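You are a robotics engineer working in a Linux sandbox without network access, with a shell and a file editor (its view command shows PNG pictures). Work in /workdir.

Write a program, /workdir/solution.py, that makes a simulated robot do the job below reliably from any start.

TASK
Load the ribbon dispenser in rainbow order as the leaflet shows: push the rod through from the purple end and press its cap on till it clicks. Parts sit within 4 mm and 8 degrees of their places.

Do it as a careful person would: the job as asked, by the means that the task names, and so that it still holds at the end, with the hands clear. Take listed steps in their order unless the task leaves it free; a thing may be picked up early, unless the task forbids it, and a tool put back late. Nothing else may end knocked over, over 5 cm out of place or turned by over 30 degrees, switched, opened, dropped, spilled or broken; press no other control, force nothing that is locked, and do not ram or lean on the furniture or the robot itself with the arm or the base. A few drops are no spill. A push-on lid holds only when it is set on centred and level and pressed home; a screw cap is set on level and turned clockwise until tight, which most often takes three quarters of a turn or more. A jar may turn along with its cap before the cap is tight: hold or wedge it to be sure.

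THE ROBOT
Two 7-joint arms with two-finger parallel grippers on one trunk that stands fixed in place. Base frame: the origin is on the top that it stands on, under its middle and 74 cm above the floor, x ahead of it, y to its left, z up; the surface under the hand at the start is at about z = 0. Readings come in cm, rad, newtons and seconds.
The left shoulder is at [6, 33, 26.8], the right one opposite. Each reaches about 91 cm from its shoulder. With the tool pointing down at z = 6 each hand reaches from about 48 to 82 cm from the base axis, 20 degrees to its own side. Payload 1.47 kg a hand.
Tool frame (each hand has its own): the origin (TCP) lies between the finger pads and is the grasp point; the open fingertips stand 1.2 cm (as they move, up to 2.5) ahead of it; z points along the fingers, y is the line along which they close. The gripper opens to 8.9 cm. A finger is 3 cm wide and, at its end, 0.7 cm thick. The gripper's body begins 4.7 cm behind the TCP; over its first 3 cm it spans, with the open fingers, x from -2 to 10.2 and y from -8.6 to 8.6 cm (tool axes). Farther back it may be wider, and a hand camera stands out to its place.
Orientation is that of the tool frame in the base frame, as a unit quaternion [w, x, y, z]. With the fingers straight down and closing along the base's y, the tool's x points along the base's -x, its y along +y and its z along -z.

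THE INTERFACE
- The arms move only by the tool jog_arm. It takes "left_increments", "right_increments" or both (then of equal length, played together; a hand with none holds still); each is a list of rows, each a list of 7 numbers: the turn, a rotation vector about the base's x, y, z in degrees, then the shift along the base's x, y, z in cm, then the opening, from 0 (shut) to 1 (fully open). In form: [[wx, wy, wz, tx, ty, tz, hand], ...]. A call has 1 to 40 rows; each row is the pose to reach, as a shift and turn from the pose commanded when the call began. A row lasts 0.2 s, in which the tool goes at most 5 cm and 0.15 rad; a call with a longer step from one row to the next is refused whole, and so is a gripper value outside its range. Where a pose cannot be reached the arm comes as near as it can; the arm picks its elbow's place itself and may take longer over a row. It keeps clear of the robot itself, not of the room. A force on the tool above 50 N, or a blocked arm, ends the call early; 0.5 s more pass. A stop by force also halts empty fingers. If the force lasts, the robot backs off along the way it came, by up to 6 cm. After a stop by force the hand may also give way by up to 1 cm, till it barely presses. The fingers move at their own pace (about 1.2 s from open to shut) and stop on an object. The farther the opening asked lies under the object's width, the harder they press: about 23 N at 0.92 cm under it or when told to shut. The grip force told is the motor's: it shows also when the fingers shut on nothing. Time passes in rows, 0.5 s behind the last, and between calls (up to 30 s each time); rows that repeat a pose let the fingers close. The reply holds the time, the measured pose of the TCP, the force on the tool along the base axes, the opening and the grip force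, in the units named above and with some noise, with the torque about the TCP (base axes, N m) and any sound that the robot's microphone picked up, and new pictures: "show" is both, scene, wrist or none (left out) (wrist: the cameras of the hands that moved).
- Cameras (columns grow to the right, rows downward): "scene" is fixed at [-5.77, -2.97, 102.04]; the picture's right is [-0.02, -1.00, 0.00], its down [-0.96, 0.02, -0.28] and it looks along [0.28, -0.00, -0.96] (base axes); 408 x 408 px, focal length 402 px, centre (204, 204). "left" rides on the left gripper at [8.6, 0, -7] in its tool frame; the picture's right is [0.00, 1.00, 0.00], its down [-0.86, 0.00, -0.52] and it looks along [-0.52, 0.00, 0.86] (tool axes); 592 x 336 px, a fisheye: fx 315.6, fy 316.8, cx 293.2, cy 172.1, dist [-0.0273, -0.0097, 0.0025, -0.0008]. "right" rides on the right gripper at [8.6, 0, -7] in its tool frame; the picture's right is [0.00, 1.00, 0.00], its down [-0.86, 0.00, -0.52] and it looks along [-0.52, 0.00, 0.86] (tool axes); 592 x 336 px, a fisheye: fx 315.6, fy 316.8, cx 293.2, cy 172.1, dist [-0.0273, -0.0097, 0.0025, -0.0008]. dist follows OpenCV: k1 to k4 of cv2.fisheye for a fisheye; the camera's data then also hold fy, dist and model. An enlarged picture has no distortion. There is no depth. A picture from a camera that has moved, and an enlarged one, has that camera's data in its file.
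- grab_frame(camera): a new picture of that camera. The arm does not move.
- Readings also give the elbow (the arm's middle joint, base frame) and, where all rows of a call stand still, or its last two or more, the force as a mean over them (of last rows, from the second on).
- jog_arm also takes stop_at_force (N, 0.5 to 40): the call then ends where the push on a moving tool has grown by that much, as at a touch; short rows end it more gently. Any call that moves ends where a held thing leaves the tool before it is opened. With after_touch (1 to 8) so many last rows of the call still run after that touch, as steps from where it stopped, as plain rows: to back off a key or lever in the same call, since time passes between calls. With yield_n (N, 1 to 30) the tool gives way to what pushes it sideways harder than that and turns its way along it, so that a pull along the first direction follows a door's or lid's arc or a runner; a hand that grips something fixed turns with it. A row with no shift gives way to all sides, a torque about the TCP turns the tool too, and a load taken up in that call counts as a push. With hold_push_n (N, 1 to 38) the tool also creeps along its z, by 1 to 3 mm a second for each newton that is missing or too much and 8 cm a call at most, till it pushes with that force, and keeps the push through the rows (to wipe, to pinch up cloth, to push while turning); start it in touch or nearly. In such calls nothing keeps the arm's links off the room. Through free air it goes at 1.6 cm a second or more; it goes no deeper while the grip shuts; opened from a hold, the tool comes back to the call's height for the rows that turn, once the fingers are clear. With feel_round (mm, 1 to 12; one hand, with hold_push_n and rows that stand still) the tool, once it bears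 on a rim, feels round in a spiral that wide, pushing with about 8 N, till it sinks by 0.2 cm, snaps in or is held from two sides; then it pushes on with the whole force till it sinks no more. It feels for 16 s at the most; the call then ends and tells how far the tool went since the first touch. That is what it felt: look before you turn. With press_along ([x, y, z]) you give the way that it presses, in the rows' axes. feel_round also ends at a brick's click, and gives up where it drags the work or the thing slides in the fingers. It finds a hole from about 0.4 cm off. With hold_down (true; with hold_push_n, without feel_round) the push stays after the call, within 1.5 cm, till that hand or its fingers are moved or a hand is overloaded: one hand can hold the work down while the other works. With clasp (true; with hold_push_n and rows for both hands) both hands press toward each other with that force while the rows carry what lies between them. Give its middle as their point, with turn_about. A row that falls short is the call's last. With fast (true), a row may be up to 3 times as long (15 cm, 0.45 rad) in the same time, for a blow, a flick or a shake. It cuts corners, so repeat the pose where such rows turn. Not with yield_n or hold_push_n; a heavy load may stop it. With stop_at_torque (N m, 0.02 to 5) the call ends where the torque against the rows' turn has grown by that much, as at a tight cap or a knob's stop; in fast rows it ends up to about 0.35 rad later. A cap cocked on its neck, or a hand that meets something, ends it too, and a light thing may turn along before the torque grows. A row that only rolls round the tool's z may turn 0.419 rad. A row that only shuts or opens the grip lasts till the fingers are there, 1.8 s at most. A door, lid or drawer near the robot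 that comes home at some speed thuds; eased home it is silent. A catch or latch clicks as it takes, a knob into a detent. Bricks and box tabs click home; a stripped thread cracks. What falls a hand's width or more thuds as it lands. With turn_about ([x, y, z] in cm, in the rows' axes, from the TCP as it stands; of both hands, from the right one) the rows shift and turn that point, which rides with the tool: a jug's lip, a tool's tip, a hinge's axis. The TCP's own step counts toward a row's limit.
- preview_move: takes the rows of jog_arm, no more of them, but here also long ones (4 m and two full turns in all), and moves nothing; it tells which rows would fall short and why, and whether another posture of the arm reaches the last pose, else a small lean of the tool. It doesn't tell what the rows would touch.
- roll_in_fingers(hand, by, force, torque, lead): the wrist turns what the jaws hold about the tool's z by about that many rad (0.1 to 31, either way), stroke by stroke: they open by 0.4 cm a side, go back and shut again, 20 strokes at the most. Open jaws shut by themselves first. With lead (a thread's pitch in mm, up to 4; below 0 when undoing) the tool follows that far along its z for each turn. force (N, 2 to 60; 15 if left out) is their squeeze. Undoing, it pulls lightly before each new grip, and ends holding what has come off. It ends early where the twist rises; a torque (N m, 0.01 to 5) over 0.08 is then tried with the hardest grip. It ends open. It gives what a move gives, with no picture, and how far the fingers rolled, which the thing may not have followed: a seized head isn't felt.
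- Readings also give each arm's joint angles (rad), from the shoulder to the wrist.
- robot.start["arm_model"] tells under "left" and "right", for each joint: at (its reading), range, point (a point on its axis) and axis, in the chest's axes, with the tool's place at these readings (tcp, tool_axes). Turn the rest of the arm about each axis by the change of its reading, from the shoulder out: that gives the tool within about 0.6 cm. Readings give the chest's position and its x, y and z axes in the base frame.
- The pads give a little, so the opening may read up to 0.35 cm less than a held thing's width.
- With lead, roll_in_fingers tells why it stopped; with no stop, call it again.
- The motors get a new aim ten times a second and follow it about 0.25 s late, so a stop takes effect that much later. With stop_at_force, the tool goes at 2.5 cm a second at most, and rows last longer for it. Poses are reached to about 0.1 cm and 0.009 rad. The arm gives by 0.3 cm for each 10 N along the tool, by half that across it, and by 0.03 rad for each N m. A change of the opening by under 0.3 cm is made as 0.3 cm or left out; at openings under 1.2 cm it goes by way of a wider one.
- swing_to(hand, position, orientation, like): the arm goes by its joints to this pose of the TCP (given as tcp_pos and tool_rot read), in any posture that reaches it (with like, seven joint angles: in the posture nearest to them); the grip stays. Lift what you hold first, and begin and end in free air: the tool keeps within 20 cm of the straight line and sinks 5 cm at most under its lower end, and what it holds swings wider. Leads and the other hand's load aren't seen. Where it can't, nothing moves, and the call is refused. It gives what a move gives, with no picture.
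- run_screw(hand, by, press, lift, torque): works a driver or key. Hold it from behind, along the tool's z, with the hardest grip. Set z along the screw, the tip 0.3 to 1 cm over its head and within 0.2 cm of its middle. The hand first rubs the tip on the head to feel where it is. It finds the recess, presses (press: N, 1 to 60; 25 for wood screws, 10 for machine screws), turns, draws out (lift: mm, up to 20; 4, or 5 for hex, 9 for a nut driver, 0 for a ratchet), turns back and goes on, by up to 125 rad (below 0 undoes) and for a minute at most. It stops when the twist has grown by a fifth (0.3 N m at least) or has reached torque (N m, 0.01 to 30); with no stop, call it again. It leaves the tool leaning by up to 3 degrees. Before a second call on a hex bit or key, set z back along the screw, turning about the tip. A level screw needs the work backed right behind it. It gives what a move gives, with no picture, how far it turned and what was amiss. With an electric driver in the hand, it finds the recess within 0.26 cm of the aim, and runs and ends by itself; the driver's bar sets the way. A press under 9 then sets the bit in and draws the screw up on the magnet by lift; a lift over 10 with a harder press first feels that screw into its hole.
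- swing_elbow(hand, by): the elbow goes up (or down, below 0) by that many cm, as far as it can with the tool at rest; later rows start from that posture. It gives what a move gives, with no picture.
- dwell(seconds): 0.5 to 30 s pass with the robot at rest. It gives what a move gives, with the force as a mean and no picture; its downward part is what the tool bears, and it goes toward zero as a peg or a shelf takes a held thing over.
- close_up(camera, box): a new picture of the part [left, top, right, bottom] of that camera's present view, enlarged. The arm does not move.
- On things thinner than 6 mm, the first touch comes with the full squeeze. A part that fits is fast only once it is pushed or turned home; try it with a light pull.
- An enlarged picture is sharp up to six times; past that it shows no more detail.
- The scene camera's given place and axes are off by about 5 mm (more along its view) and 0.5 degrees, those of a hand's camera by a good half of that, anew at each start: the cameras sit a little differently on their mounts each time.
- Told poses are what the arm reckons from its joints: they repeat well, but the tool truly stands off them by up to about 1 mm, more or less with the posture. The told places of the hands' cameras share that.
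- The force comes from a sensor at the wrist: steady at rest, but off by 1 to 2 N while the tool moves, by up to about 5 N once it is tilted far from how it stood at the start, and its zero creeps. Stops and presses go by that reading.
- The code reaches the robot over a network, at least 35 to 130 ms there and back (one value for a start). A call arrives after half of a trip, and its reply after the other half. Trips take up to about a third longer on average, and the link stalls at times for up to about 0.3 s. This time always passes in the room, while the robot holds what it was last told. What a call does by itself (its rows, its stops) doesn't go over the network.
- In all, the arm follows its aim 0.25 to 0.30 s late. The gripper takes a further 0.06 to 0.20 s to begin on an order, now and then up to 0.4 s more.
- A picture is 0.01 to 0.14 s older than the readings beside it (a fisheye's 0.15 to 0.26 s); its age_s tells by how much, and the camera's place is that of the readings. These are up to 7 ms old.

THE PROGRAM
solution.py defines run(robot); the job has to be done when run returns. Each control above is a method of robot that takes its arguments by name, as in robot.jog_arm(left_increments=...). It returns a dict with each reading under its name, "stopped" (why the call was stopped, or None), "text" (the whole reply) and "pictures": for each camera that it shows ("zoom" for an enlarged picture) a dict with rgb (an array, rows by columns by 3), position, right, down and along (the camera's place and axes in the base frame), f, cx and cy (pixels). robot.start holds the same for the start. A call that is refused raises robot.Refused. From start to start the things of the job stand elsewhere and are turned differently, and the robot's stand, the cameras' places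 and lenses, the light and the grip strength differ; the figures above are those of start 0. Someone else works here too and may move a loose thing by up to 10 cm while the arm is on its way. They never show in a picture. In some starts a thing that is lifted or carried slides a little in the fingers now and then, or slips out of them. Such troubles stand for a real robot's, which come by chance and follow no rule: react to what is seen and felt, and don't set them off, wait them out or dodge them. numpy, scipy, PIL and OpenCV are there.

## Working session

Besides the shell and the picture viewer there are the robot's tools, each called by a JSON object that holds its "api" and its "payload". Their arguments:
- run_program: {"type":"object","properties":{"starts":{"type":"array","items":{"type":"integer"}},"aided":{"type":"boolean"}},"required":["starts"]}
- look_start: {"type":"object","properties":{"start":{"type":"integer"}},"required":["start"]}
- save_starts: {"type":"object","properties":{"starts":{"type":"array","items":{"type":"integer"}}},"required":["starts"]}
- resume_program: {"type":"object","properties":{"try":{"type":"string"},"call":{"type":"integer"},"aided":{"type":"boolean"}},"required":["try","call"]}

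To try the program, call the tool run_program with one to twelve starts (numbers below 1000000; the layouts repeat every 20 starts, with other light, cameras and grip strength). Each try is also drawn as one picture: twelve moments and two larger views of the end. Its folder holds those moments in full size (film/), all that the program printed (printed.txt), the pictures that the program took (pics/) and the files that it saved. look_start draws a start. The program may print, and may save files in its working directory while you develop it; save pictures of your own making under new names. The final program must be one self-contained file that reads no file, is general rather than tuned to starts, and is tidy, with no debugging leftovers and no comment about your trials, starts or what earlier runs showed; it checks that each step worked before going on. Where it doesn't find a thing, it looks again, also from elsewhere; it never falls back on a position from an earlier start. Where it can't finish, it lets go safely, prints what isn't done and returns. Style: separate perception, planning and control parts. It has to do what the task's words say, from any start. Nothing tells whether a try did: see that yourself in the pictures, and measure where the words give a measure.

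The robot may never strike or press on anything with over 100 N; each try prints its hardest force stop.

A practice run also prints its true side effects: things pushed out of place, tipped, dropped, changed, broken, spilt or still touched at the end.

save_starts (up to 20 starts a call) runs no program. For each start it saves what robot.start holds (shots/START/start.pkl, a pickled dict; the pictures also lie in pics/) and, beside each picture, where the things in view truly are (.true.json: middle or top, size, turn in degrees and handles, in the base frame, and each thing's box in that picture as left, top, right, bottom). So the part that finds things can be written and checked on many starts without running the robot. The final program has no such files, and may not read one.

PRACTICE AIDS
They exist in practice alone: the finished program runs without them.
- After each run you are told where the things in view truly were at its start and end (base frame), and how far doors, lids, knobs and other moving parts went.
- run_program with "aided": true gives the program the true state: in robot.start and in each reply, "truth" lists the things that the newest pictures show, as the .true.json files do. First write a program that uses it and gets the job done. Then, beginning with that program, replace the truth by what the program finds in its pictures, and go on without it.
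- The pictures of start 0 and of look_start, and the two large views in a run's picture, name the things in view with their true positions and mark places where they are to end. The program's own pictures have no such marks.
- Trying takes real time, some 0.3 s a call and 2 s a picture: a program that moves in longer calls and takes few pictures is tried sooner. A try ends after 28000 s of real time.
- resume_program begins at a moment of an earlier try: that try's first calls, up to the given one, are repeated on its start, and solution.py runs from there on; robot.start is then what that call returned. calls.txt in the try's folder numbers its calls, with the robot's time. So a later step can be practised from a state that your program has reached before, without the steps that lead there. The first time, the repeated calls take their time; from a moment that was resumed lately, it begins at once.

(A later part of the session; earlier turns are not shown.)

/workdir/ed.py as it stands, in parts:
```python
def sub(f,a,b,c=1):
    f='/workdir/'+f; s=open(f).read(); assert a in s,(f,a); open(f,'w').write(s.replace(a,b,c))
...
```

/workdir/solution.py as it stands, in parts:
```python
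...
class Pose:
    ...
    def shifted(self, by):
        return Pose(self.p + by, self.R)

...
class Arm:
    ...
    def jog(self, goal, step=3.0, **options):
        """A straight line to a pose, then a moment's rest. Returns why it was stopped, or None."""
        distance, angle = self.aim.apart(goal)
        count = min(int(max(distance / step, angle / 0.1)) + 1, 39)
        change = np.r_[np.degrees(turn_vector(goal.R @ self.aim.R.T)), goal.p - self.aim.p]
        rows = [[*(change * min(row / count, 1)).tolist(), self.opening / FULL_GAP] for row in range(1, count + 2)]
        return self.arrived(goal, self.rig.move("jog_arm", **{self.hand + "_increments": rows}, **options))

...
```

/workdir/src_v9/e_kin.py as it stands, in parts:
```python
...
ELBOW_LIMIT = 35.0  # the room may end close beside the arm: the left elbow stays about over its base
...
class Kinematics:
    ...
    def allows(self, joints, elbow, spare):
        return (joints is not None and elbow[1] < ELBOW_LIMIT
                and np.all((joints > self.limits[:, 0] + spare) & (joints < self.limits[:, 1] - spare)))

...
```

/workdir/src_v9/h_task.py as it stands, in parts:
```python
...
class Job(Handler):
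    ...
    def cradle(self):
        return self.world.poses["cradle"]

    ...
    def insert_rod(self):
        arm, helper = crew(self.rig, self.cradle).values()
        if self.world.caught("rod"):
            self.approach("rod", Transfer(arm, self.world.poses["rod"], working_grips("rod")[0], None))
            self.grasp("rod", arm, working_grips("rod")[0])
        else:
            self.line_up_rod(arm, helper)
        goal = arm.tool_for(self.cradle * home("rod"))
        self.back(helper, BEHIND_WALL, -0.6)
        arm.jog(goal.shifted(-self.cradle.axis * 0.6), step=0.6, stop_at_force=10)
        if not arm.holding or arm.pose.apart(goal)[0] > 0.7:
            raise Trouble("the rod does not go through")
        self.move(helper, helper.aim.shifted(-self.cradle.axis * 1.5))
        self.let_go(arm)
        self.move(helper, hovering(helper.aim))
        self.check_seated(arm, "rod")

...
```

```bash
cd /workdir && cat src/a_geom.py src/b_models.py src/g_control.py
```

```text
# ---------------------------------------------------------------- geometry

X, Y, Z = np.eye(3)


def unit(v):
    return v / np.linalg.norm(v, axis=-1, keepdims=True)


def turn(vector):
    """The rotation matrix of a rotation vector in rad."""
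    return cv2.Rodrigues(np.array(vector, float))[0]


def turn_vector(rotation):
    return Rotation.from_matrix(rotation).as_rotvec()


def wrap(angle):
    return (angle + np.pi) % (2 * np.pi) - np.pi


class Pose:
    """A place p (cm) and a rotation R, whose columns are the axes."""

    def __init__(self, p=(0, 0, 0), R=np.eye(3)):
        self.p, self.R = np.array(p, float), np.array(R, float)

    @staticmethod
    def level(p, yaw):
        return Pose(p, turn(Z * yaw))

    def __mul__(self, other):
        return Pose(self(other.p), self.R @ other.R)

    def __call__(self, points):
        return np.asarray(points, float) @ self.R.T + self.p

    def __repr__(self):
        return "[%.2f %.2f %.2f] heading %.1f slope %.1f" % (
            *self.p, np.degrees(self.yaw), np.degrees(np.arcsin(np.clip(self.axis[2], -1, 1))))

    @property
    def inverse(self):
        return Pose(-self.R.T @ self.p, self.R.T)

    @property
    def axis(self):
        return self.R[:, 0]

    @property
    def yaw(self):
        return np.arctan2(self.R[1, 0], self.R[0, 0])

    @property
    def on_end(self):
        return abs(self.axis[2]) > 0.9

    @property
    def upright(self):
        """Rolled about its x so that its z points up as far as it can."""
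        return self if self.on_end else self * Pose(R=turn(X * np.arctan2(-self.R[2, 1], self.R[2, 2])))

    def shifted(self, by):
        return Pose(self.p + by, self.R)

    def nudged(self, change):
        """Shifted by change[:3] and turned by change[3:], both in its own axes."""
        return self * Pose(change[:3], turn(change[3:]))

    def apart(self, other):
        """The distance (cm) and the angle (rad) to another pose."""
        return np.linalg.norm(self.p - other.p), np.linalg.norm(turn_vector(self.R.T @ other.R))


class Solid:
    """A convex body of one colour, with the edges that a picture can show."""

    def __init__(self, corners, colour=None, traced=True):
        self.corners, self.colour, self.traced = np.array(corners, float), colour, traced
        hull = ConvexHull(self.corners)
        self.planes, face = np.unique(hull.equations.round(5) + 0.0, axis=0, return_inverse=True)
        face = face.ravel()
        edges = [(*np.delete(triangle, k), face[i], face[j])
                 for i, triangle in enumerate(hull.simplices) for k, j in enumerate(hull.neighbors[i])
                 if i < j and hull.equations[i, :3] @ hull.equations[j, :3] < 0.9999]
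        self.edges = np.array(edges)


def box(x, y, z, colour=None, traced=True):
    return Solid([(a, b, c) for a in x for b in y for c in z], colour, traced)


def lathe(profile, sides, colour=None, traced=True):
    """A prism about the x axis, flat on top; the profile lists (x, distance of the flats)."""
    angles = (np.arange(sides) + 0.5) * 2 * np.pi / sides
    corner = 1 / np.cos(np.pi / sides) if sides < 12 else 1
    return Solid([(x, r * corner * np.sin(a), r * corner * np.cos(a)) for x, r in profile for a in angles],
                 colour, traced)


class Shape:
    """A group of solids, which may shift against each other by play, with sample points along their edges."""

    def __init__(self, solids, spacing=0.3, play=0.03):
        self.solids, self.play = solids, play
        self.corners = np.concatenate([s.corners for s in solids])
        self.middle = (self.corners.min(axis=0) + self.corners.max(axis=0)) / 2
        self.radius = np.linalg.norm(self.corners - self.middle, axis=1).max()
        samples = []
        for solid in (s for s in solids if s.traced):
            for a, b, one, other in solid.edges:
                start, line = solid.corners[a], solid.corners[b] - solid.corners[a]
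                count = max(1, round(np.linalg.norm(line) / spacing))
                samples += [(start + line * (k + 0.5) / count, unit(line),
                             solid.planes[one, :3], solid.planes[other, :3]) for k in range(count)]
        self.points, self.tangents, self.normal_a, self.normal_b = np.reshape(samples, (-1, 4, 3)).swapaxes(0, 1)
        self.sharp = np.sum(self.normal_a * self.normal_b, axis=1) < 0.85


def cast(bodies, origin, rays):
    """Distance and colour of what each unit ray meets first among bodies, a list of (shape, pose)."""
    depth, colour = np.full(len(rays), np.inf), np.full(len(rays), "", object)
    for shape, pose in bodies:
        start, local = pose.inverse(origin), rays @ pose.R
        if np.linalg.norm(np.cross(local, shape.middle - start), axis=1).min(initial=np.inf) > shape.radius:
            continue
        for solid in shape.solids:
            slope = local @ solid.planes[:, :3].T
            slope[slope == 0] = 1e-12
            reach = -(solid.planes[:, :3] @ start + solid.planes[:, 3]) / slope
            enter = np.where(slope < 0, reach, -np.inf).max(axis=1)
            leave = np.where(slope > 0, reach, np.inf).min(axis=1)
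            hit = (enter > 0) & (enter < leave) & (enter < depth)
            depth[hit], colour[hit] = enter[hit], solid.colour or "plain"
    return depth, colour
# ---------------------------------------------------------------- the things and the robot, in cm
# Every part has its x along the rod's line: the cradle's toward its purple wall, the rod's from the
# middle of its knob toward its tip, and the cap's toward its hole.

RAINBOW = ("red", "orange", "yellow", "green", "blue")  # from the white wall to the purple one
SLOT_PITCH, AXLE_HEIGHT = 2.6, 4.2
WALL_INSIDE, WALL_OUTSIDE, WALL_WIDTH, TROUGH_WIDTH = 6.35, 7.25, 6.3, 6.0
SPOOL_RADIUS, SPOOL_HALF = 2.7, 1.05
KNOB_RADIUS, KNOB_HALF, SHAFT_RADIUS, ROD_REACH = 1.205, 1.3, 0.405, 17.15
FULL_GAP, FINGER_HALF = 8.9, 1.65
# The robot's own post with its bracket and the bases of its arms, as round columns: x, y, radius, height.
FIXTURES = ((-0.7, 0, 2.8, 40), (0, 0, 5, 10), (5.5, 0.9, 2.2, 10.3), (5.5, -0.9, 2.2, 10.3),
            (6, 33, 8.2, 40), (6, -33, 8.2, 40))
HAND_CAMERA = Pose([8.6, 0, -7], np.column_stack([Y, unit(np.array([-0.8564, 0, -0.5164])),
                                                  unit(np.array([-0.5164, 0, 0.8564]))]))


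def disc(x, radius, height=0.0, colour=None):
    """A circle drawn on a face that looks along x, away from the part's middle."""
    return Solid(lathe([(x - 0.005, radius), (x + 0.005, radius)], 20).corners + Z * height, colour)


def cradle_shape():
    solids = [box((-7.5, 7.5), (-3.6, 3.6), (0, 1.25), traced=False)]
    for side, colour in ((1, "purple"), (-1, None)):
        solids.append(box((side * WALL_INSIDE, side * WALL_OUTSIDE), (-WALL_WIDTH / 2, WALL_WIDTH / 2), (1.25, 5.8), colour))
        solids.append(Solid([(x, side * y, z) for x in (-WALL_OUTSIDE - 0.01, WALL_OUTSIDE + 0.01)
                             for y, z in ((3.0, 1.25), (3.0, 2.7), (2.5, 2.7), (0.5, 1.27))]))
        solids += [disc(x, 0.72 if x == max(side * WALL_INSIDE, side * WALL_OUTSIDE) else 0.46, AXLE_HEIGHT, colour)
                   for x in (side * WALL_INSIDE, side * WALL_OUTSIDE)]
    for k in (-1.5, -0.5, 0.5, 1.5):
        solids.append(Solid([(k * SLOT_PITCH + side * x, y, z) for side in (1, -1) for y in (-2.2, 2.2)
                             for x, z in ((0.155, 1.3), (0.155, 3.17), (0.055, 3.6))]))
    return Shape(solids)


def spool_shape(colour):
    solids = [lathe([(-0.93, 2.55), (0.93, 2.55)], 36, colour)]
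    solids += [lathe([(side * 0.93, SPOOL_RADIUS), (side * SPOOL_HALF, SPOOL_RADIUS)], 36) for side in (1, -1)]
    for side in (1, -1):
        solids += [disc(side * SPOOL_HALF, 2.11, colour=colour), disc(side * (SPOOL_HALF + 0.01), 1.31),
                   disc(side * (SPOOL_HALF + 0.02), 0.8)]
    return Shape(solids)


KNOB = lathe([(-KNOB_HALF, 1.02), (-1.1, KNOB_RADIUS), (1.21, KNOB_RADIUS), (KNOB_HALF, 1.12)], 8, "purple")
SHAFT = lathe([(KNOB_HALF, SHAFT_RADIUS), (ROD_REACH - 0.35, SHAFT_RADIUS), (ROD_REACH, 0.17)], 24)
SHAPES = {"cradle": cradle_shape(), **{colour: spool_shape(colour) for colour in RAINBOW},
          "rod": Shape([KNOB, SHAFT], 0.2), "cap": Shape([KNOB, disc(KNOB_HALF, 0.64, colour="purple")], 0.15)}
# The ways in which a part can lie: the height of its origin, and how far its x dips.
LIES = {"cradle": [(0, 0)], "rod": [(2.0, 0), (1.25, 0.05)], "cap": [(KNOB_RADIUS, 0), (KNOB_HALF, -np.pi / 2)],
        **{colour: [(AXLE_HEIGHT, 0), (SPOOL_RADIUS, 0), (SPOOL_HALF, -np.pi / 2)] for colour in RAINBOW}}
# The dips to look for where a part leans on something.
LEANS = {"cradle": (-0.15, 0, 0.15), "rod": (-0.3, -0.2, -0.1, 0, 0.1, 0.2, 0.3),
         **dict.fromkeys(("cap", *RAINBOW), (0, -0.3, -0.6, -0.9, -1.2, -1.45))}

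# How far rod and cap travel from where they first catch to where they belong.
TRAVEL = {"rod": ROD_REACH - KNOB_HALF, "cap": ROD_REACH - KNOB_HALF - 2 * WALL_OUTSIDE}
END_FOR_END = Pose.level([0, 0, 0], np.pi)


def home(name):
    """Where a part belongs, in the cradle's frame."""
    if name in RAINBOW:
        return Pose([(RAINBOW.index(name) - 2) * SLOT_PITCH, 0, AXLE_HEIGHT])
    side = 1 if name == "rod" else -1
    return Pose.level([side * (WALL_OUTSIDE + KNOB_HALF), 0, AXLE_HEIGHT], np.pi * (name == "rod"))


@functools.cache
def loaded_cradle(seated):
    """The cradle with these parts in it."""
    parts = [Solid(home(name)(solid.corners), solid.colour) for name in seated for solid in SHAPES[name].solids[:3]]
    return Shape(SHAPES["cradle"].solids + parts, play=0.1) if parts else SHAPES["cradle"]


def fingertip(gap):
    """How far the fingertips stand ahead of the TCP; they swing on links."""
    return float(np.interp(gap, (0, 0.8, 2.4, 3.5, 5.3, 6.5, 7.7, 8.9), (2.43, 2.5, 2.53, 2.47, 2.24, 2, 1.66, 1.2)))


@functools.cache
def hand_shape(gap):
    """The gripper with its camera and wrist, in the tool's frame."""
    tip, inner = fingertip(gap), gap / 2
    knuckle, behind = np.interp(gap, (0, 2.4, 5.3, 8.9), (5.6, 6.5, 7.6, 8.8)), np.interp(gap, (2.4, 8.9), (4.2, 6.4))
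    boxes = [((-2.2, 2.2), (-5.4, 5.4), (-4.2, -7.5)), ((-5.6, 4), (-5.4, 5.4), (-7.5, -13)),
             ((7, 11.2), (-2.2, 2.2), (-6.4, -12)), ((-4.5, 4.5), (-4.5, 4.5), (-13, -30))]
    solids = [box(*sides, "hand") for sides in boxes]
    for side in (1, -1):
        link = [(inner + 0.6, tip - 2), (inner + 1.5, tip - 2), (inner - 0.3, tip - 5), (knuckle, -behind),
                (knuckle, -behind - 2), (0, -7)]
        solids += [box((-FINGER_HALF, FINGER_HALF), (side * (inner - 0.05), side * (inner + 0.7)), (tip, tip - 4.1), "hand"),
                   Solid([(x, side * y, z) for x in (-1.5, 1.5) for y, z in link], "hand")]
    return Shape(solids, 1.0)


def finger_outline():
    """The ends of the open fingers, exactly as their own camera sees them."""
    solids = []
    for side in (1, -1):
        for width, tip, inner, outer in ((1.41, 1.09, 4.44, 4.64), (1.65, 1.05, 4.64, 5.12)):
            solids.append(Solid([(sign * x, side * y, z) for sign in (1, -1) for y in (inner, outer)
                                 for x, z in ((width - 0.17, tip), (width, tip - 0.17), (width, -2))], "black"))
        solids.append(box((-1.7, 1.7), (side * 4.8, side * 6), (-0.5, -4), "hand", False))
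    return Shape(solids, 0.08, 0)
# ---------------------------------------------------------------- control: arms and cameras

class Trouble(Exception):
    """A step did not go as it should."""


class Blocked(Trouble):
    """An arm does not get to a pose, and trying again will not help."""


class NoWay(Blocked):
    """The same, without anything having been touched."""


class BadPlace(Trouble):
    """The cradle has to stand elsewhere."""


# A held part, with its pose in the tool's frame and the pose that it was taken from.
Load = collections.namedtuple("Load", "name shape pose width origin")


class Rig:
    """The robot and its newest readings."""

    def __init__(self, robot):
        self.robot, self.reading, self.sounds = robot, robot.start, ""
        self.left, self.right = self.arms = [Arm(self, hand) for hand in ("left", "right")]
        self.left.other, self.right.other = self.right, self.left

    def move(self, control, **arguments):
        try:
            self.reading = getattr(self.robot, control)(**arguments)
        except self.robot.Refused as refusal:
            raise NoWay("%s was refused: %s" % (control, refusal)) from refusal
        self.sounds += str(self.reading.get("heard") or "")
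        return self.reading

    def shift_both(self, shifts):
        """Moves both hands at once, each by its own short shift. Returns why it was stopped, or None."""
        rows = {arm.hand + "_increments": [[0, 0, 0, *(share * by).tolist(), arm.opening / FULL_GAP] for share in (0.5, 1, 1)]
                for arm, by in shifts.items()}
        reply = self.move("jog_arm", **rows)
        return [arm.arrived(arm.aim.shifted(by), reply) for arm, by in shifts.items()][0]

    def hands(self):
        return [(hand_shape(round(arm.gap, 1)), arm.pose) for arm in self.arms]


class Camera:
    """The camera on one hand."""

    def __init__(self, arm):
        self.arm, self.robot, self.mount = arm, arm.rig.robot, Mount(0.2, 0.004)
        self.whole = View(self.robot.start["pictures"][arm.hand], self.mount)
        self.calibrated = False

    def picture(self):
        picture = self.robot.grab_frame(camera=self.arm.hand)["pictures"][self.arm.hand]
        return View(picture, self.mount, self.arm.rig.hands())

    def close_up(self, points):
        """An enlarged picture that takes in these points as far as the camera sees them."""
        pixels = self.whole.project(points, (self.arm.pose * HAND_CAMERA).nudged(self.mount.error))
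        low, high = (np.clip(corner, 0, self.whole.size) for corner in (pixels.min(axis=0), pixels.max(axis=0)))
        half = np.minimum(max((high - low).max(), 60), self.whole.size) / 2
        middle = np.clip((low + high) / 2, half, self.whole.size - half)
        reply = self.robot.close_up(camera=self.arm.hand, box=[int(v) for v in (*(middle - half), *(middle + half))])
        return View(reply["pictures"]["zoom"], self.mount, self.arm.rig.hands())

    def calibrate(self):
        """Takes the colour cast from the table below, and the camera's seat from the open fingers."""
        rgb = self.picture().rgb.reshape(-1, 3) + 1
        self.mount.balance = self.mount.balance / np.median(rgb / rgb.mean(axis=1, keepdims=True), axis=0)
        picture = self.robot.close_up(camera=self.arm.hand, box=[125, 0, 461, 336])["pictures"]["zoom"]
        self.calibrated = calibrate(View(picture, self.mount), self.arm.pose) > 0.6


class Arm:
    """One arm with its hand."""

    def __init__(self, rig, hand):
        self.rig, self.hand, self.other, self.load = rig, hand, None, None
        self.kinematics = Kinematics(rig.robot.start, hand)
        self.side = self.kinematics.side
        self.aim, self.opening = self.pose, FULL_GAP
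        self.setbacks = []  # goals that it did not get to; one that is listed twice is barred
        self.camera = Camera(self)

    def read(self, name):
        return np.array(self.rig.reading["%s_%s" % (self.hand, name)], float)

    @property
    def pose(self):
        return Pose(self.read("tcp_pos"), Rotation.from_quat(np.roll(self.read("tool_rot"), -1)).as_matrix())

    @property
    def gap(self):
        return float(self.read("finger_gap"))

    @property
    def force(self):
        return self.read("force")

    @property
    def joints(self):
        return self.read("joint angles")

    @property
    def holding(self):
        return self.load is not None and self.gap > self.load.width - 0.6

    def barred_from(self, tool):
        return sum(np.linalg.norm((pose.p - tool.p)[:2]) < 2.5 and pose.apart(tool)[1] < 0.2 for pose in self.setbacks) > 1

    def bodies(self):
        """The hand and what it holds, in the tool's frame."""
        return [(hand_shape(round(self.gap, 1)), Pose())] + ([(self.load.shape, self.load.pose)] if self.load else [])

    def tool_for(self, pose):
        """The tool's pose that gives the held part this one."""
        return pose * self.load.pose.inverse

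    def arrived(self, goal, reply):
        self.aim = self.pose if reply["stopped"] else goal
        return reply["stopped"]

    def jog(self, goal, step=3.0, **options):
        """A straight line to a pose, then a moment's rest. Returns why it was stopped, or None."""
        distance, angle = self.aim.apart(goal)
        count = min(int(max(distance / step, angle / 0.1)) + 1, 39)
        change = np.r_[np.degrees(turn_vector(goal.R @ self.aim.R.T)), goal.p - self.aim.p]
        rows = [[*(change * min(row / count, 1)).tolist(), self.opening / FULL_GAP] for row in range(1, count + 2)]
        return self.arrived(goal, self.rig.move("jog_arm", **{self.hand + "_increments": rows}, **options))

    def fingers(self, opening):
        self.opening = float(np.clip(opening, 0, FULL_GAP))
        rows = [[0, 0, 0, 0, 0, 0, self.opening / FULL_GAP]] * 3
        return self.arrived(self.aim, self.rig.move("jog_arm", **{self.hand + "_increments": rows}))

    def swing(self, goal, joints, splits=3):
        """Turns the joints evenly till they give this pose; a wide arc, or one that is refused, goes in two halves."""
        halfway_joints = (self.joints + joints) / 2
        halfway = self.kinematics.chain(halfway_joints)[0]
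        orientation = np.roll(Rotation.from_matrix(goal.R).as_quat(), 1).tolist()
        if not splits or np.linalg.norm(halfway.p - (self.aim.p + goal.p) / 2) < 12:
            try:
                return self.arrived(goal, self.rig.move("swing_to", hand=self.hand, position=goal.p.tolist(),
                                                        orientation=orientation, like=joints.tolist()))
            except NoWay:
                if not splits:
                    raise
        return self.swing(halfway, halfway_joints, splits - 1) or self.swing(goal, joints, splits - 1)
```

```bash
cd /workdir && cat src/c_view.py src/d_find.py
```

```text
# ---------------------------------------------------------------- perception: pictures and edge fitting

# Middle of the hue (degrees), its half width, and the least saturation.
PAINTS = {"red": (0, 13, 0.45), "orange": (23.5, 6.5, 0.62), "yellow": (49, 8, 0.55), "green": (125, 35, 0.28),
          "blue": (219, 20, 0.36), "purple": (308, 34, 0.24), "wood": (34, 7, 0.36)}


class View:
    """One picture with its camera. Pixel centres lie at whole numbers."""

    def __init__(self, picture, mount, hands=()):
        self.rgb, self.hands = picture["rgb"].astype(np.float32) * mount.balance, list(hands)
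        axes = np.column_stack([picture["right"], picture["down"], picture["along"]])
        self.told = Pose(picture["position"], Rotation.from_matrix(axes).as_matrix())
        self.mount = mount
        self.focal = np.array([picture["f"], picture.get("fy", picture["f"])], float)
        self.centre = np.array([picture["cx"], picture["cy"]], float) - 0.5
        self.bend = picture["dist"] if picture.get("model") == "fisheye" else None
        self.size = np.array(self.rgb.shape[1::-1])
        self.smooth = cv2.GaussianBlur(self.rgb, (0, 0), 0.7)
        self.hsv = cv2.cvtColor(self.smooth / 255, cv2.COLOR_RGB2HSV)
        self.paints = {}

    @property
    def pose(self):
        return self.told.nudged(self.mount.error)

    def bent(self, angle):
        return angle * np.polyval([*self.bend[::-1], 1], angle ** 2)

    def project(self, points, pose=None):
        local = (pose or self.pose).inverse(points)
        if self.bend is None:
            return self.centre + self.focal * local[..., :2] / np.maximum(local[..., 2:], 1e-3)
        side = np.linalg.norm(local[..., :2], axis=-1, keepdims=True) + 1e-9
        angle = np.minimum(np.arctan2(side, local[..., 2:]), 1.45)
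        return self.centre + self.focal * local[..., :2] / side * self.bent(angle)

    def rays(self, pixels):
        flat = (np.asarray(pixels, float) - self.centre) / self.focal
        if self.bend is not None:
            bent = np.linalg.norm(flat, axis=-1, keepdims=True) + 1e-9
            angles = np.linspace(0, 1.45, 200)
            flat = flat / bent * np.tan(np.interp(bent, self.bent(angles), angles))
        return unit(np.concatenate([flat, np.ones_like(flat[..., :1])], axis=-1)) @ self.pose.R.T

    def on_level(self, pixels, height):
        eye, rays = self.pose.p, self.rays(pixels)
        return eye + rays * (height - eye[2]) / np.minimum(rays[..., 2:], -1e-3)

    def holds(self, pixels, margin=0):
        return np.all((pixels >= margin) & (pixels <= self.size - 1 - margin), axis=-1)

    def clear(self):
        """1 where no hand is in the way, else 0."""
        coarse = np.stack(np.meshgrid(*(np.arange(0, n, 4) + 1.5 for n in self.size)), axis=-1)
        free = np.isinf(cast(self.hands, self.pose.p, self.rays(coarse.reshape(-1, 2)))[0]).reshape(coarse.shape[:2])
        free = cv2.erode(free.astype(np.float32), np.ones((3, 3)))
        return cv2.resize(free, tuple(self.size), interpolation=cv2.INTER_NEAREST)

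    def shows(self, pixels):
        return self.holds(pixels) * sample(self.clear, pixels)

    def pixels_per_cm(self, point):
        return self.focal[0] / np.linalg.norm(point - self.pose.p)

    def paint(self, colour):
        """How surely each pixel has this colour, from 0 to 1."""
        if colour == "black":
            return np.clip(3 - 5 * self.hsv[..., 2] / np.median(self.hsv[..., 2]), 0, 1)
        if colour not in self.paints:
            middle, width, least = PAINTS[colour]
            hue, saturation, value = np.moveaxis(self.hsv, 2, 0)
            off = np.abs((hue - middle + 180) % 360 - 180)
            self.paints[colour] = (np.clip((width - off) / (0.4 * width) + 0.5, 0, 1)
                                   * np.clip((saturation - least) / 0.12 + 0.5, 0, 1)
                                   * np.clip(value / 0.03 - 1, 0, 1)).astype(np.float32)
        return self.paints[colour]


class Mount:
    """How a camera sits off its told place: a shift (cm) and a turn (rad) in its own axes."""

    def __init__(self, shift, angle):
        self.error, self.balance = np.zeros(6), np.ones(3, np.float32)
        self.spread = np.array([shift] * 3 + [angle] * 3)


def sample(image, pixels):
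    flat = pixels.reshape(-1, pixels.shape[-2], 2).astype(np.float32)
    values = cv2.remap(image, flat, None, cv2.INTER_LINEAR, borderMode=cv2.BORDER_REPLICATE)
    return values.reshape(pixels.shape[:-1] + image.shape[2:])


class Edges:
    """The edge points of a shape that one view should show, and where the picture has them."""

    def __init__(self, view, shape, pose, others, reach, painted_only):
        self.view, eye = view, view.pose.p
        self.tolerance = max(1.5, shape.play * view.pixels_per_cm(pose(shape.middle)))
        to_eye = pose.inverse(eye) - shape.points
        faces_a, faces_b = (np.sum(n * to_eye, axis=1) > 0 for n in (shape.normal_a, shape.normal_b))
        pixels = view.project(pose(shape.points))
        index = np.flatnonzero(((faces_a != faces_b) | (shape.sharp & faces_a)) & view.holds(pixels, 3))
        bodies, lines = [(shape, pose), *others, *view.hands], pose(shape.points[index]) - eye
        index = index[cast(bodies, eye, unit(lines))[0] > np.linalg.norm(lines, axis=1) - 0.05]
        pixels = pixels[index]
        along = unit(view.project(pose(shape.points[index] + 0.01 * shape.tangents[index])) - pixels + 1e-9)
        across = along[:, ::-1] * [1, -1]
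        before, behind = (cast(bodies, eye, view.rays(pixels + side * across))[1] for side in (-1.5, 1.5))
        own = {s.colour for s in shape.solids if s.colour not in (None, "hand")}
        painted = (before != behind) & np.array([a in own or b in own for a, b in zip(before, behind)], bool)
        keep = (painted | (not painted_only)) & (before != "hand") & (behind != "hand")
        self.index, self.points, self.painted = index[keep], shape.points[index[keep]], painted[keep]
        self.across, self.found, self.weight = across[keep], pixels[keep], np.zeros(keep.sum())
        self.expected, self.merit = self.found, np.zeros((keep.sum(), 1))
        if keep.any():
            self.search(along[keep], before[keep], behind[keep], own, int(np.ceil(reach)))

    def search(self, along, before, behind, own, reach):
        steps = np.arange(-reach - 3, reach + 4)
        line = self.found[:, None] + steps[:, None] * self.across[:, None]
        rgb = np.mean([sample(self.view.smooth, line + k * along[:, None]) for k in (-1.5, 0, 1.5)], axis=0)
        rise = np.linalg.norm(rgb[:, 2:] - rgb[:, :-2], axis=2)
        merit = np.where(self.painted[:, None], 0, rise[:, 2:-2] / (rise[:, 2:-2] + 12))
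        for colour in own:
            sign = self.painted * ((behind == colour).astype(float) - (before == colour))
            paint = sample(self.view.paint(colour), line)
            step = sign[:, None] * (paint[:, 6:] + paint[:, 5:-1] - paint[:, 1:-5] - paint[:, :-6]) / 2
            merit += np.clip(step - 0.15, 0, 1) * rise[:, 2:-2] / (rise[:, 2:-2] + 6)
        merit *= (rise[:, 2:-2] >= rise[:, 1:-3]) & (rise[:, 2:-2] >= rise[:, 3:-1]) & (rise[:, 2:-2] > 3)
        best = np.argmax(merit * np.exp(-0.7 * (steps[3:-3] / reach) ** 2), axis=1)
        rows = np.arange(len(best))
        low, peak, high = (rise[rows, best + k] for k in (1, 2, 3))
        offset = steps[3:-3][best] + np.clip(0.5 * (high - low) / np.maximum(2 * peak - low - high, 1e-6), -1, 1)
        self.found = self.found + offset[:, None] * self.across
        self.merit = np.minimum(2 * merit, 1)
        self.weight = self.merit[rows, best]

    def votes(self, pose, shifts, blur):
        """For each small shift of the shape, how many of its edges come to lie on edges of the picture."""
        slope = [np.sum((self.view.project(pose(self.points + 0.01 * axis)) - self.expected) * self.across, axis=1) / 0.01
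                 for axis in np.eye(3)]
        steps = np.arange(self.merit.shape[1])
        near = np.max(self.merit[:, None] * np.exp(-((steps[:, None] - steps) / blur) ** 2), axis=2)
        index = np.clip(np.round(shifts @ slope + steps.mean()), 0, steps[-1]).astype(int)
        return near[np.arange(len(near)), index].sum(axis=1)

    def misfit(self, pose, camera=None):
        """In pixels, across each edge."""
        return np.sum((self.view.project(pose(self.points), camera) - self.found) * self.across, axis=1)

    def support(self, pose):
        """The share of the edges found where they should be, or nan if the view shows too few."""
        good = self.weight * np.exp(-(self.misfit(pose) / self.tolerance) ** 2)
        if self.painted.sum() < 10:
            return good.mean() if len(good) > 80 else np.nan
        return np.sqrt(good.mean() * good[self.painted].mean())


def solve(misfit, weight, change, freedom, scale):
    """Improves the change of a pose so that misfit(change) gets small, outliers aside."""
    for _ in range(3):
        residual = misfit(change)
        trust = weight / (1 + (residual / scale) ** 2) ** 2 / np.maximum(scale, 1.5) ** 2
        slope = np.array([(misfit(change + 1e-4 * step) - residual) / 1e-4 for step in np.eye(6)])
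        stiffness = np.asarray(freedom) ** -2.0
        change = change - np.linalg.solve((slope * trust) @ slope.T + np.diag(stiffness),
                                          (slope * trust) @ residual + stiffness * change)
    return change


def vote(shape, pose, views, freedom, slack, others):
    """The pose shifted, by up to slack, to where most of the shape's edges meet edges of the views."""
    limits = np.minimum(slack, 1.5 * freedom[:3])
    shifts = np.array(list(itertools.product(*(np.linspace(-limit, limit, 2 * int(limit / 0.08) + 1) for limit in limits))))
    votes = 0
    for view in views:
        zoom = view.pixels_per_cm(pose(shape.middle))
        votes += Edges(view, shape, pose, others, 1.2 * slack * zoom, False).votes(pose, shifts, max(1.5, 0.1 * zoom))
    return pose * Pose(shifts[np.argmax(votes)])


def fit(shape, pose, views, freedom, slack, others=()):
    """Moves a shape, which may be off by slack (cm), onto its edges in the views. freedom is the spread of its
    shifts and turns. Returns the pose and, for each view, the share of its edges that the picture bears out."""
    change, zooms = np.zeros(6), np.array([view.pixels_per_cm(pose(shape.middle)) for view in views])
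    while True:
        reaches = np.maximum(slack * zooms, 2)
        edges = [Edges(view, shape, pose.nudged(change), others, reach, slack > 0.45)
                 for view, reach in zip(views, reaches)]
        scale = np.concatenate([np.full(len(e.weight), max(0.7, reach / 3)) for e, reach in zip(edges, reaches)])
        change = solve(lambda x: np.concatenate([e.misfit(pose.nudged(x)) for e in edges]),
                       np.concatenate([e.weight for e in edges]), change, freedom, scale)
        if reaches.max() <= 2.5 or slack < 1.5 * shape.play:
            return pose.nudged(change), np.array([e.support(pose.nudged(change)) for e in edges])
        slack *= 0.55


def calibrate(view, tool):
    """Finds how a hand's camera sits on its mount from the open fingers in its picture."""
    shape, mount = finger_outline(), view.mount
    for reach in (16, 12, 8, 5, 3, 2):
        edges = Edges(view, shape, tool, (), reach, True)
        mount.error = solve(lambda x: edges.misfit(tool, view.told.nudged(x)), edges.weight, mount.error,
                            mount.spread, max(0.7, reach / 3))
    return edges.support(tool)
# ---------------------------------------------------------------- perception: finding the parts

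CELL = 0.5
GRID = np.stack(np.meshgrid(np.arange(-8, 66, CELL), np.arange(-52, 52, CELL), [0], indexing="ij"), axis=-1)[:, :, 0]
LEAST_MERIT, SURE_MERIT = 0.3, 0.42
COMPASS = np.arange(0, 360, 15).reshape(2, -1)  # headings in degrees, in two halves
# How freely a fit may shift and turn a part: in the table's axes, or in the tool's.
ON_TABLE = ((1, 1, 0.08), (0.003, 0.003, 0.2))
LOOSE = ((0.5, 0.5, 0.3), (0.02, 0.02, 0.2))
LEANING = ((0.5, 0.5, 0.5), (0.15, 0.15, 0.2))
IN_HAND = ((0.5, 0.1, 0.4), (0.005, 0.15, 0.03))


def freedom_of(spreads, pose):
    """The same in the part's own axes."""
    return np.sqrt(np.square(spreads) @ np.square(pose.R)).ravel()


def leans(name, pose):
    if name == "cradle":
        return pose.R[2, 2] < 0.9993 or pose.p[2] > 0.6
    return min(abs(abs(np.arcsin(np.clip(pose.axis[2], -1, 1))) - abs(dip)) for _, dip in LIES[name]) > 0.07


def usual_freedom(name, pose):
    return freedom_of(LEANING if leans(name, pose) else ON_TABLE if name == "cradle" else LOOSE, pose)


def colour_of(name):
    return name if name in RAINBOW else "purple"


@functools.cache
def painted_part(name):
    """The solid that gives a part its colour."""
    return Shape([next(s for s in SHAPES[name].solids if s.colour == colour_of(name))])


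def bodies(poses, but=None):
    return [(SHAPES[name], pose) for name, pose in poses.items() if name != but]


def cells(points):
    return (points - GRID[0, 0]) / CELL


def footprint(corners):
    outline = cv2.convexHull(cells(corners)[:, 1::-1].round().astype(np.int32))
    return cv2.fillConvexPoly(np.zeros(GRID.shape[:2], np.uint8), outline, 1) > 0


def around(name, pose):
    """The distance of each cell of the grid from a part's footprint."""
    return ndimage.distance_transform_edt(~footprint(pose(SHAPES[name].corners))) * CELL


def silhouette(view, bodies, colour=None):
    """1 on and close around the pixels that these bodies cover, or their solids of one colour; else 0."""
    mask = np.zeros(view.rgb.shape[:2], np.float32)
    for shape, pose in bodies:
        for solid in (solid for solid in shape.solids if colour in (None, solid.colour)):
            cv2.fillConvexPoly(mask, cv2.convexHull(view.project(pose(solid.corners)).round().astype(np.int32)), 1)
    return cv2.dilate(mask, np.ones((9, 9)))


def bare_pixels(view):
    """The smooth stretches of the picture that have the tint of the largest one, which is table."""
    soft = np.log(cv2.GaussianBlur(view.rgb, (0, 0), 1.2) + 12)
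    tint = cv2.GaussianBlur(soft - soft.mean(axis=2, keepdims=True), (0, 0), 1.2)
    rough = np.hypot(*np.gradient(soft.mean(axis=2))) + 2 * np.linalg.norm(np.gradient(tint, axis=(0, 1)), axis=(0, 3))
    labels, count = ndimage.label(ndimage.binary_opening(rough < 0.025, np.ones((4, 4))) & (view.clear > 0))
    sizes = np.bincount(labels.ravel())
    tints = np.column_stack([np.bincount(labels.ravel(), tint[..., k].ravel()) for k in range(3)]) / sizes[:, None]
    table = tints[1 + sizes[1:].argmax()]
    alike = (np.linalg.norm(tints - table, axis=1) < 0.02) & (sizes > 300) & (np.arange(count + 1) > 0)
    bare = alike[labels] & (np.linalg.norm(tint - table, axis=2) < 0.06)
    return cv2.dilate(bare.astype(np.float32), np.ones((5, 5)))


def bare_table(views):
    """The cells of the grid that some view shows as bare table."""
    places = [view.project(GRID) for view in views]
    return np.any([view.holds(at) & (sample(bare_pixels(view), at) > 0.5) for view, at in zip(views, places)], axis=0)


def rising(taken):
    """A likely bound on the height of unknown things: they rise steeply from their outline, and the large ones
    lean away from the robot and have sheer sides."""
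    large = ndimage.maximum_filter(ndimage.minimum_filter(taken, 21), 31) & taken
    depth = np.array(list(itertools.accumulate(large, lambda run, row: (run + 1.0) * row)))
    depth = np.maximum(large * ndimage.maximum_filter1d(depth, 9, axis=1), ndimage.distance_transform_edt(taken))
    return np.clip(1.8 * CELL * depth, 2.4, 27.5)


def clutter(views, bare, known, ceiling):
    """The height of whatever else stands on the table, as far as no ceiling is known for it. What lies only close
    beside a known part is its shadow."""
    seen, covered = False, False
    for view in views:
        pixels = view.project(GRID)
        shown, hidden = view.shows(pixels) > 0.5, sample(silhouette(view, bodies(known)), pixels) > 0.5
        seen, covered = seen | (shown & ~hidden), covered | (shown & hidden)
    near = np.any([np.linalg.norm(GRID - [x, y, 0], axis=-1) < radius + 2.5 for x, y, radius, _ in FIXTURES], axis=0)
    taken = ndimage.binary_opening(~bare & (seen | ~covered) & ~near & (GRID[..., 0] > 6), np.ones((3, 3)))
    shade = np.any([around(name, pose) < 3 for name, pose in known.items()], axis=0)
    taken = ndimage.binary_dilation(taken & ~shade, np.ones((3, 3)), 6, mask=taken)
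    return taken * np.where(np.isinf(ceiling), rising(taken & np.isinf(ceiling)), ceiling)


def spots(views, colour, heights, region, others):
    """The points at these heights over a region on whose colour the views agree, the surest first. The other parts
    may hide such a point, and their own colour does not count."""
    points = np.array([GRID + Z * height for height in heights])
    painted, seen = 0, 0.3
    for view in views:
        paint, pixels = view.paint(colour) * (1 - silhouette(view, others, colour)), view.project(points)
        painted = painted + view.shows(pixels) * sample(paint, pixels)
        seen = seen + view.shows(pixels) * sample(np.maximum(paint, 1 - silhouette(view, others)), pixels)
    blur, least = (2.6, 0.12) if colour in RAINBOW else (1, 0.3)  # a spool's face shows its colour as a ring
    shares = ndimage.gaussian_filter(painted / seen, (0, blur, blur))
    peaks = (shares == ndimage.maximum_filter(shares, 7)) & (shares > least) & region
    return points[peaks][np.argsort(-shares[peaks])]


def likeness(name, shape, pose, views, others, shifts=np.zeros((1, 3))):
    """For each shift of the part, how well its colour as the model has it covers that in the views: 0 to 1."""
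    part, common, joint = painted_part(name), 0, 30
    lattice = np.mgrid[-1:1:21j, -1:1:21j].reshape(2, -1).T
    for view in views:
        middle = view.project(pose(part.middle))
        pixels = middle + lattice * 1.2 * part.radius * view.pixels_per_cm(pose(part.middle))
        pixels = pixels[view.shows(pixels) > 0.5]
        depth, colour = cast([(shape, pose)], view.pose.p, view.rays(pixels))
        nearest, its_colour = cast(others, view.pose.p, view.rays(pixels))
        telling = np.where(np.isinf(depth), its_colour != colour_of(name), depth < nearest)
        if telling.any():
            meant = colour[telling] == colour_of(name)
            moved = pixels[telling] + (view.project(pose(part.middle) + shifts) - middle)[:, None]
            paint = sample(view.paint(colour_of(name)), moved)
            common, joint = common + paint @ meant, joint + meant.sum() + paint @ ~meant
    return common / joint + np.zeros(len(shifts))


def rough_poses(name, shape, views, others, place, dip, headings, shifts):
    """For each row of headings, the likeliest pose of a part whose paint lies about a place, with its likeness."""
    tipped = Pose(R=turn(Y * dip)) * Pose(-painted_part(name).middle)
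    for row in np.radians(headings):
        poses = [Pose.level(place, yaw) * tipped for yaw in row]
        scores = np.array([likeness(name, shape, pose, views, others, shifts) for pose in poses])
        which, shift = np.unravel_index(scores.argmax(), scores.shape)
        yield scores.max(), poses[which].shifted(shifts[shift])


def lying_guesses(name, shape, views, others, region):
    """Rough poses of a part for each way in which it can lie."""
    part, shifts = painted_part(name), np.mgrid[-1.2:1.2:7j, -1.2:1.2:7j, 0:1].reshape(3, -1).T
    for height, dip in LIES[name]:
        lie = Pose(Z * height, turn(Y * dip))
        headings = COMPASS if name == "cradle" else [[0]] if lie.on_end else COMPASS[:1]
        top = lie(part.corners)[:, 2].max() - 0.2
        for x, y, _ in spots(views, colour_of(name), [top], region, others)[:3 * len(headings)]:
            yield from rough_poses(name, shape, views, others, [x, y, lie(part.middle)[2]], dip, headings, shifts)


def leaning_guesses(name, shape, views, others, region):
    """Rough poses of a part that leans on something, at any height."""
    shifts = np.mgrid[-1:1:7j, -1:1:7j, -2:0.4:7j].reshape(3, -1).T
    for place in spots(views, colour_of(name), np.arange(1.5, 10), region, others)[:2 if name in RAINBOW else 5]:
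        for dip in LEANS[name]:
            yield from rough_poses(name, shape, views, others, place, dip, COMPASS, shifts)


def tilted(name, pose):
    """Other guesses for a spool, whose band looks much the same if it leans a little about its top."""
    return [pose * Pose(2 * Z, turn(Y * tilt)) * Pose(-2 * Z) for tilt in (0.12, -0.12, 0.25, -0.25) if name in RAINBOW]


def along_wood(views, pose):
    """The rod turned about its knob to where the most wood shows along its shaft, and the share of wood."""
    yaws, reach = np.radians(np.arange(0, 360, 1.5)), np.linspace(2, ROD_REACH - 0.5, 20)[:, None]
    points = pose.p + np.column_stack([np.cos(yaws), np.sin(yaws), np.full(len(yaws), pose.axis[2])])[:, None] * reach
    wood, seen = 0, 2
    for view in views:
        pixels = view.project(points)
        shown = view.shows(pixels)
        wood, seen = wood + np.sum(shown * sample(view.paint("wood"), pixels), axis=1), seen + shown.sum(axis=1)
    best = np.argmax(ndimage.gaussian_filter1d(wood / seen, 2, mode="wrap"))
    return Pose(pose.p, turn(Z * (yaws[best] - pose.yaw)) @ pose.R), (wood / seen)[best]


def end_contrast(view, cap):
    """Which end of the cap faces the view (1, -1, or 0 for neither), and how even that face looks, from 0 to 1."""
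    ring = np.array([[0, r * np.sin(a), r * np.cos(a)] for r in (0.15, 0.35, 0.55, 0.75) for a in np.arange(12) * np.pi / 6])
    for end in (1, -1):
        face = X * end * KNOB_HALF
        if end * cap.axis @ unit(view.pose.p - cap(face)) > 0.2:
            light = cv2.GaussianBlur(view.hsv[..., 2], (0, 0), 0.04 * view.pixels_per_cm(cap.p))
            dark, bright = np.percentile(sample(light, view.project(cap(face + ring))), [10, 90])
            return end, dark / (bright + 1e-3)
    return 0, 1


def cap_is_backwards(views, cap):
    """Whether the views show the hole where the cap's back should be, and the other way round."""
    faces = [end_contrast(view, cap) for view in views if view.shows(view.project([cap.p]))[0] > 0.5]
    return sum(end * (evenness - 0.72) for end, evenness in faces) > 0


def best_fit(name, shape, views, known, guesses, freedom, tries, hints=()):
    """Fits a part from the likeliest guesses and hints. Returns the best merit, from 0 to 1, and its pose."""
    others, middle, results = bodies(known, name), painted_part(name).middle, []
    taken = [pose(painted_part(other).middle) for other, pose in known.items() if colour_of(other) == colour_of(name)]
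    ranked = [(score, *(along_wood(views, pose) if name == "rod" else (pose, 1))) for score, pose in guesses
              if all(np.linalg.norm(pose(middle) - place) > 1.8 for place in taken)]
    ranked += [(likeness(name, shape, pose, views, others)[0], pose, 1) for pose in hints]
    ranked = sorted((entry for entry in ranked if entry[2] > 0.5), key=lambda entry: -entry[0] * entry[2])
    for score, pose, wood in ranked[:tries]:
        near = [view for view in views if view.shows(view.project(pose([middle])))[0]]
        if near and score > max(0.2, 0.75 * ranked[0][0]):
            pose, support = fit(shape, pose, near, freedom(pose), 0.9, others)
            support = np.nansum(support) / (np.isfinite(support).sum() + 0.3)
            results.append((np.sqrt(support * likeness(name, shape, pose, near, others)[0]) * wood, pose))
    return max(results, key=lambda pair: pair[0], default=(0, None))


def find(name, shape, views, known, region, hints=()):
    """Looks for a part in a region of the table and at the poses hinted; known holds the other parts' poses.
    Returns its pose or None."""
    scene = name, shape, views, bodies(known, name), region
    merit, pose = best_fit(name, shape, views, known, lying_guesses(*scene), functools.partial(usual_freedom, name), 4, hints)
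    if merit < SURE_MERIT:
        leaning = best_fit(name, shape, views, known, leaning_guesses(*scene), functools.partial(freedom_of, LEANING), 8)
        merit, pose = leaning if leaning[0] > max(merit + 0.05, SURE_MERIT) else (merit, pose)
    if merit <= LEAST_MERIT:
        return None
    pose = pose * END_FOR_END if name == "cap" and cap_is_backwards(views, pose) else pose
    return pose if name == "cradle" else pose.upright


def off_home(name, pose, cradle):
    """How far a part is from its place in the cradle, and how far its axis is off."""
    place = cradle * home(name)
    along = pose.axis @ place.axis
    return np.linalg.norm(pose.p - place.p), np.arccos(min(abs(along) if name != "rod" else along, 1))


def in_rainbow_order(views, cradle):
    """Whether the views show each spool's colour in its slot."""
    poses = {"cradle": cradle, **{name: cradle * home(name) for name in RAINBOW}}
    return all(likeness(name, SHAPES[name], poses[name], views, bodies(poses, name))[0] > 0.3 for name in RAINBOW)


def way_to_go(name, pose, cradle):
    """How far the rod or the cap is short of its place if it has caught on the rod's line, else None."""
    local = (cradle * home(name)).inverse(pose.p)
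    return -local[0] if np.hypot(*local[1:]) < 0.8 and -0.7 < -local[0] < TRAVEL[name] + 0.3 else None


class World:
    """What is known of the table: the poses of the loose parts, what sits in the cradle, and the height of all else."""

    def __init__(self):
        self.poses, self.seated, self.clutter = {}, (), np.zeros(GRID.shape[:2])
        self.ceiling = np.full(GRID.shape[:2], np.inf)

    @property
    def missing(self):
        return [name for name in SHAPES if name not in (*self.poses, *self.seated)]

    def shape(self, name):
        return loaded_cradle(self.seated) if name == "cradle" else SHAPES[name]

    def bodies(self, but=None):
        return [(self.shape(name), pose) for name, pose in self.poses.items() if name != but]

    def seat(self, name):
        self.poses.pop(name, None)
        self.seated = tuple(other for other in SHAPES if other in (*self.seated, name))

    def unseat(self, name):
        self.seated = tuple(other for other in self.seated if other != name)
        self.poses[name] = self.poses["cradle"] * home(name)

    def caught(self, name):
        """Whether the rod or the cap hangs part of the way in."""
        return (name in TRAVEL and {name, "cradle"} <= self.poses.keys()
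                and way_to_go(name, self.poses[name], self.poses["cradle"]) is not None)

    def on_a_rest(self, name):
        return (name in (*RAINBOW, "rod") and name in self.poses and not leans(name, self.poses[name])
                and abs(self.poses[name].p[2] - LIES[name][0][0]) < 0.45)

    def survey(self, views):
        """Finds all parts anew; earlier poses only serve as hints."""
        bare, found = bare_table(views), {}
        tall = ndimage.binary_dilation(self.clutter > 8, iterations=6)  # the leaflet has pictures of the parts
        region = (ndimage.distance_transform_edt(~bare) * CELL < 5) & (GRID[..., 0] > 3) & ~tall
        for name in SHAPES:
            hints, expected = [self.poses[name]] if name in self.poses else [], {}
            if "cradle" in found:
                hints += [found["cradle"] * home(name) * Pose(-X * short) for short in np.arange(TRAVEL.get(name, 1))]
                expected = {other: found["cradle"] * home(other) for other in self.seated if other != name}
            pose = find(name, self.shape(name), views, {**expected, **found}, region, hints)
            if pose is not None:
                found[name] = pose
        self.poses, self.seated = dict(found), ()
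        for name in filter(self.caught, found):
            self.poses[name] = found["cradle"] * home(name) * Pose(-X * way_to_go(name, found[name], found["cradle"]))
        for name in found.keys() - {"cradle"} if "cradle" in found else ():
            if np.all(np.less(off_home(name, self.poses[name], found["cradle"]), (0.4 if name in TRAVEL else 0.6, 0.2))):
                self.seat(name)
        for name in filter(self.on_a_rest, found):
            self.ceiling[(around(name, found[name]) < 3) & np.isinf(self.ceiling)] = LIES[name][0][0] - 0.4
        unsupported = {name: pose for name, pose in found.items() if not self.on_a_rest(name)}
        self.clutter = clutter(views, bare, unsupported, self.ceiling)
```

```bash
cd /workdir && cat build.sh && cat ed.py && cat dall.sh && cat t_drop.py && python3 - <<'EOF'
from ed import *
sub('src/h_task.py', """        arm.jog(goal.shifted(-self.cradle.axis * 0.6), step=0.6, stop_at_force=10)
""", """        for beyond in (0.6, 0.1):  # after a stop by force the hand gives way, and takes the rod along
            if not arm.jog(goal.shifted(-self.cradle.axis * beyond), step=0.6, stop_at_force=10):
                break
""")
sub('src/e_kin.py', "elbow[1] < ELBOW_LIMIT\n", "elbow[1] < ELBOW_LIMIT - 20 * spare\n")
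EOF
cat > /tmp/head_doc.txt <<'EOF'
"""Loads the ribbon dispenser: five spools in rainbow order, the rod from the purple end, and the cap till it clicks.

Perception fits models of the parts to the pictures of the hands' cameras and maps whatever else stands on the table.
Planning picks hands, grips, a work place for the cradle and free routes. Control carries the steps out and checks
each one; after a trouble it surveys the table anew and takes the job up where it stands.
"""
EOF
cat /tmp/head_doc.txt src/head.py > /tmp/h && mv /tmp/h src/head.py && ./mk.sh && head -30 solution.py
```

```text
#!/bin/bash
# usage: build.sh out files...
out=$1; shift
python3 - "$out" "$@" <<'PY'
import sys
open(sys.argv[1],'w').write('\n\n\n'.join(open(f).read().strip('\n') for f in sys.argv[2:])+'\n')
PY
def sub(f,a,b,c=1):
    f='/workdir/'+f; s=open(f).read(); assert a in s,(f,a); open(f,'w').write(s.replace(a,b,c))
def between(f,a,b,new):
    f='/workdir/'+f; s=open(f).read(); i=s.index(a); j=s.index(b,i) if b else len(s); open(f,'w').write(s[:i]+new+s[j:])
(OMP_NUM_THREADS=1 python3 dry.py 0 2 4 6 8 10 12 14 16 18 > v/a.txt 2>&1 &  OMP_NUM_THREADS=1 python3 dry.py 1 3 5 7 9 11 13 15 17 19 > v/b.txt 2>&1; wait); cat v/a.txt v/b.txt | cut -c1-420
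ROUNDS=60
_D={'todo':None}
def _fetch(self,name,arms,goal,_f=Job.fetch):
    arm=_f(self,name,arms,goal)
    if _D['todo'] is None:
        _D['rng']=rng=np.random.default_rng(int(self.rig.robot.start['pictures']['left']['rgb'].sum())%100000)
        _D['todo']=[str(x) for x in rng.choice(RAINBOW,2,replace=False)]+['cap','rod','cap']
        print('DROPS',_D['todo'])
    if name in _D['todo']:
        _D['todo'].remove(name); rng=_D['rng']; share=rng.uniform(0.1,1)
        to=hovering(arm.tool_for(goal)); mid=arm.aim.p+(to.p-arm.aim.p)*share
        tool=pointing_down(mid,arm.aim.yaw+wrap(to.yaw-arm.aim.yaw)*share)
        try: self.travel(arm,tool); arm.jog(Pose(arm.aim.p,turn(rng.normal(0,0.1,3))@arm.aim.R))
        except NoWay: arm.setbacks.clear()
        print('DROP',name,arm.pose*arm.load.pose)
        arm.fingers(arm.load.width+0.6); arm.fingers(0)
        raise Trouble('dropped')
    return arm
Job.fetch=_fetch
"""Loads the ribbon dispenser: five spools in rainbow order, the rod from the purple end, and the cap till it clicks.

Perception fits models of the parts to the pictures of the hands' cameras and maps whatever else stands on the table.
Planning picks hands, grips, a work place for the cradle and free routes. Control carries the steps out and checks
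each one; after a trouble it surveys the table anew and takes the job up where it stands.
"""
import collections
import contextlib
import functools
import itertools

import cv2
import numpy as np
from scipy import ndimage
from scipy.spatial import ConvexHull
from scipy.spatial.transform import Rotation


# ---------------------------------------------------------------- geometry

X, Y, Z = np.eye(3)


def unit(v):
    return v / np.linalg.norm(v, axis=-1, keepdims=True)


def turn(vector):
    """The rotation matrix of a rotation vector in rad."""
    return cv2.Rodrigues(np.array(vector, float))[0]
```

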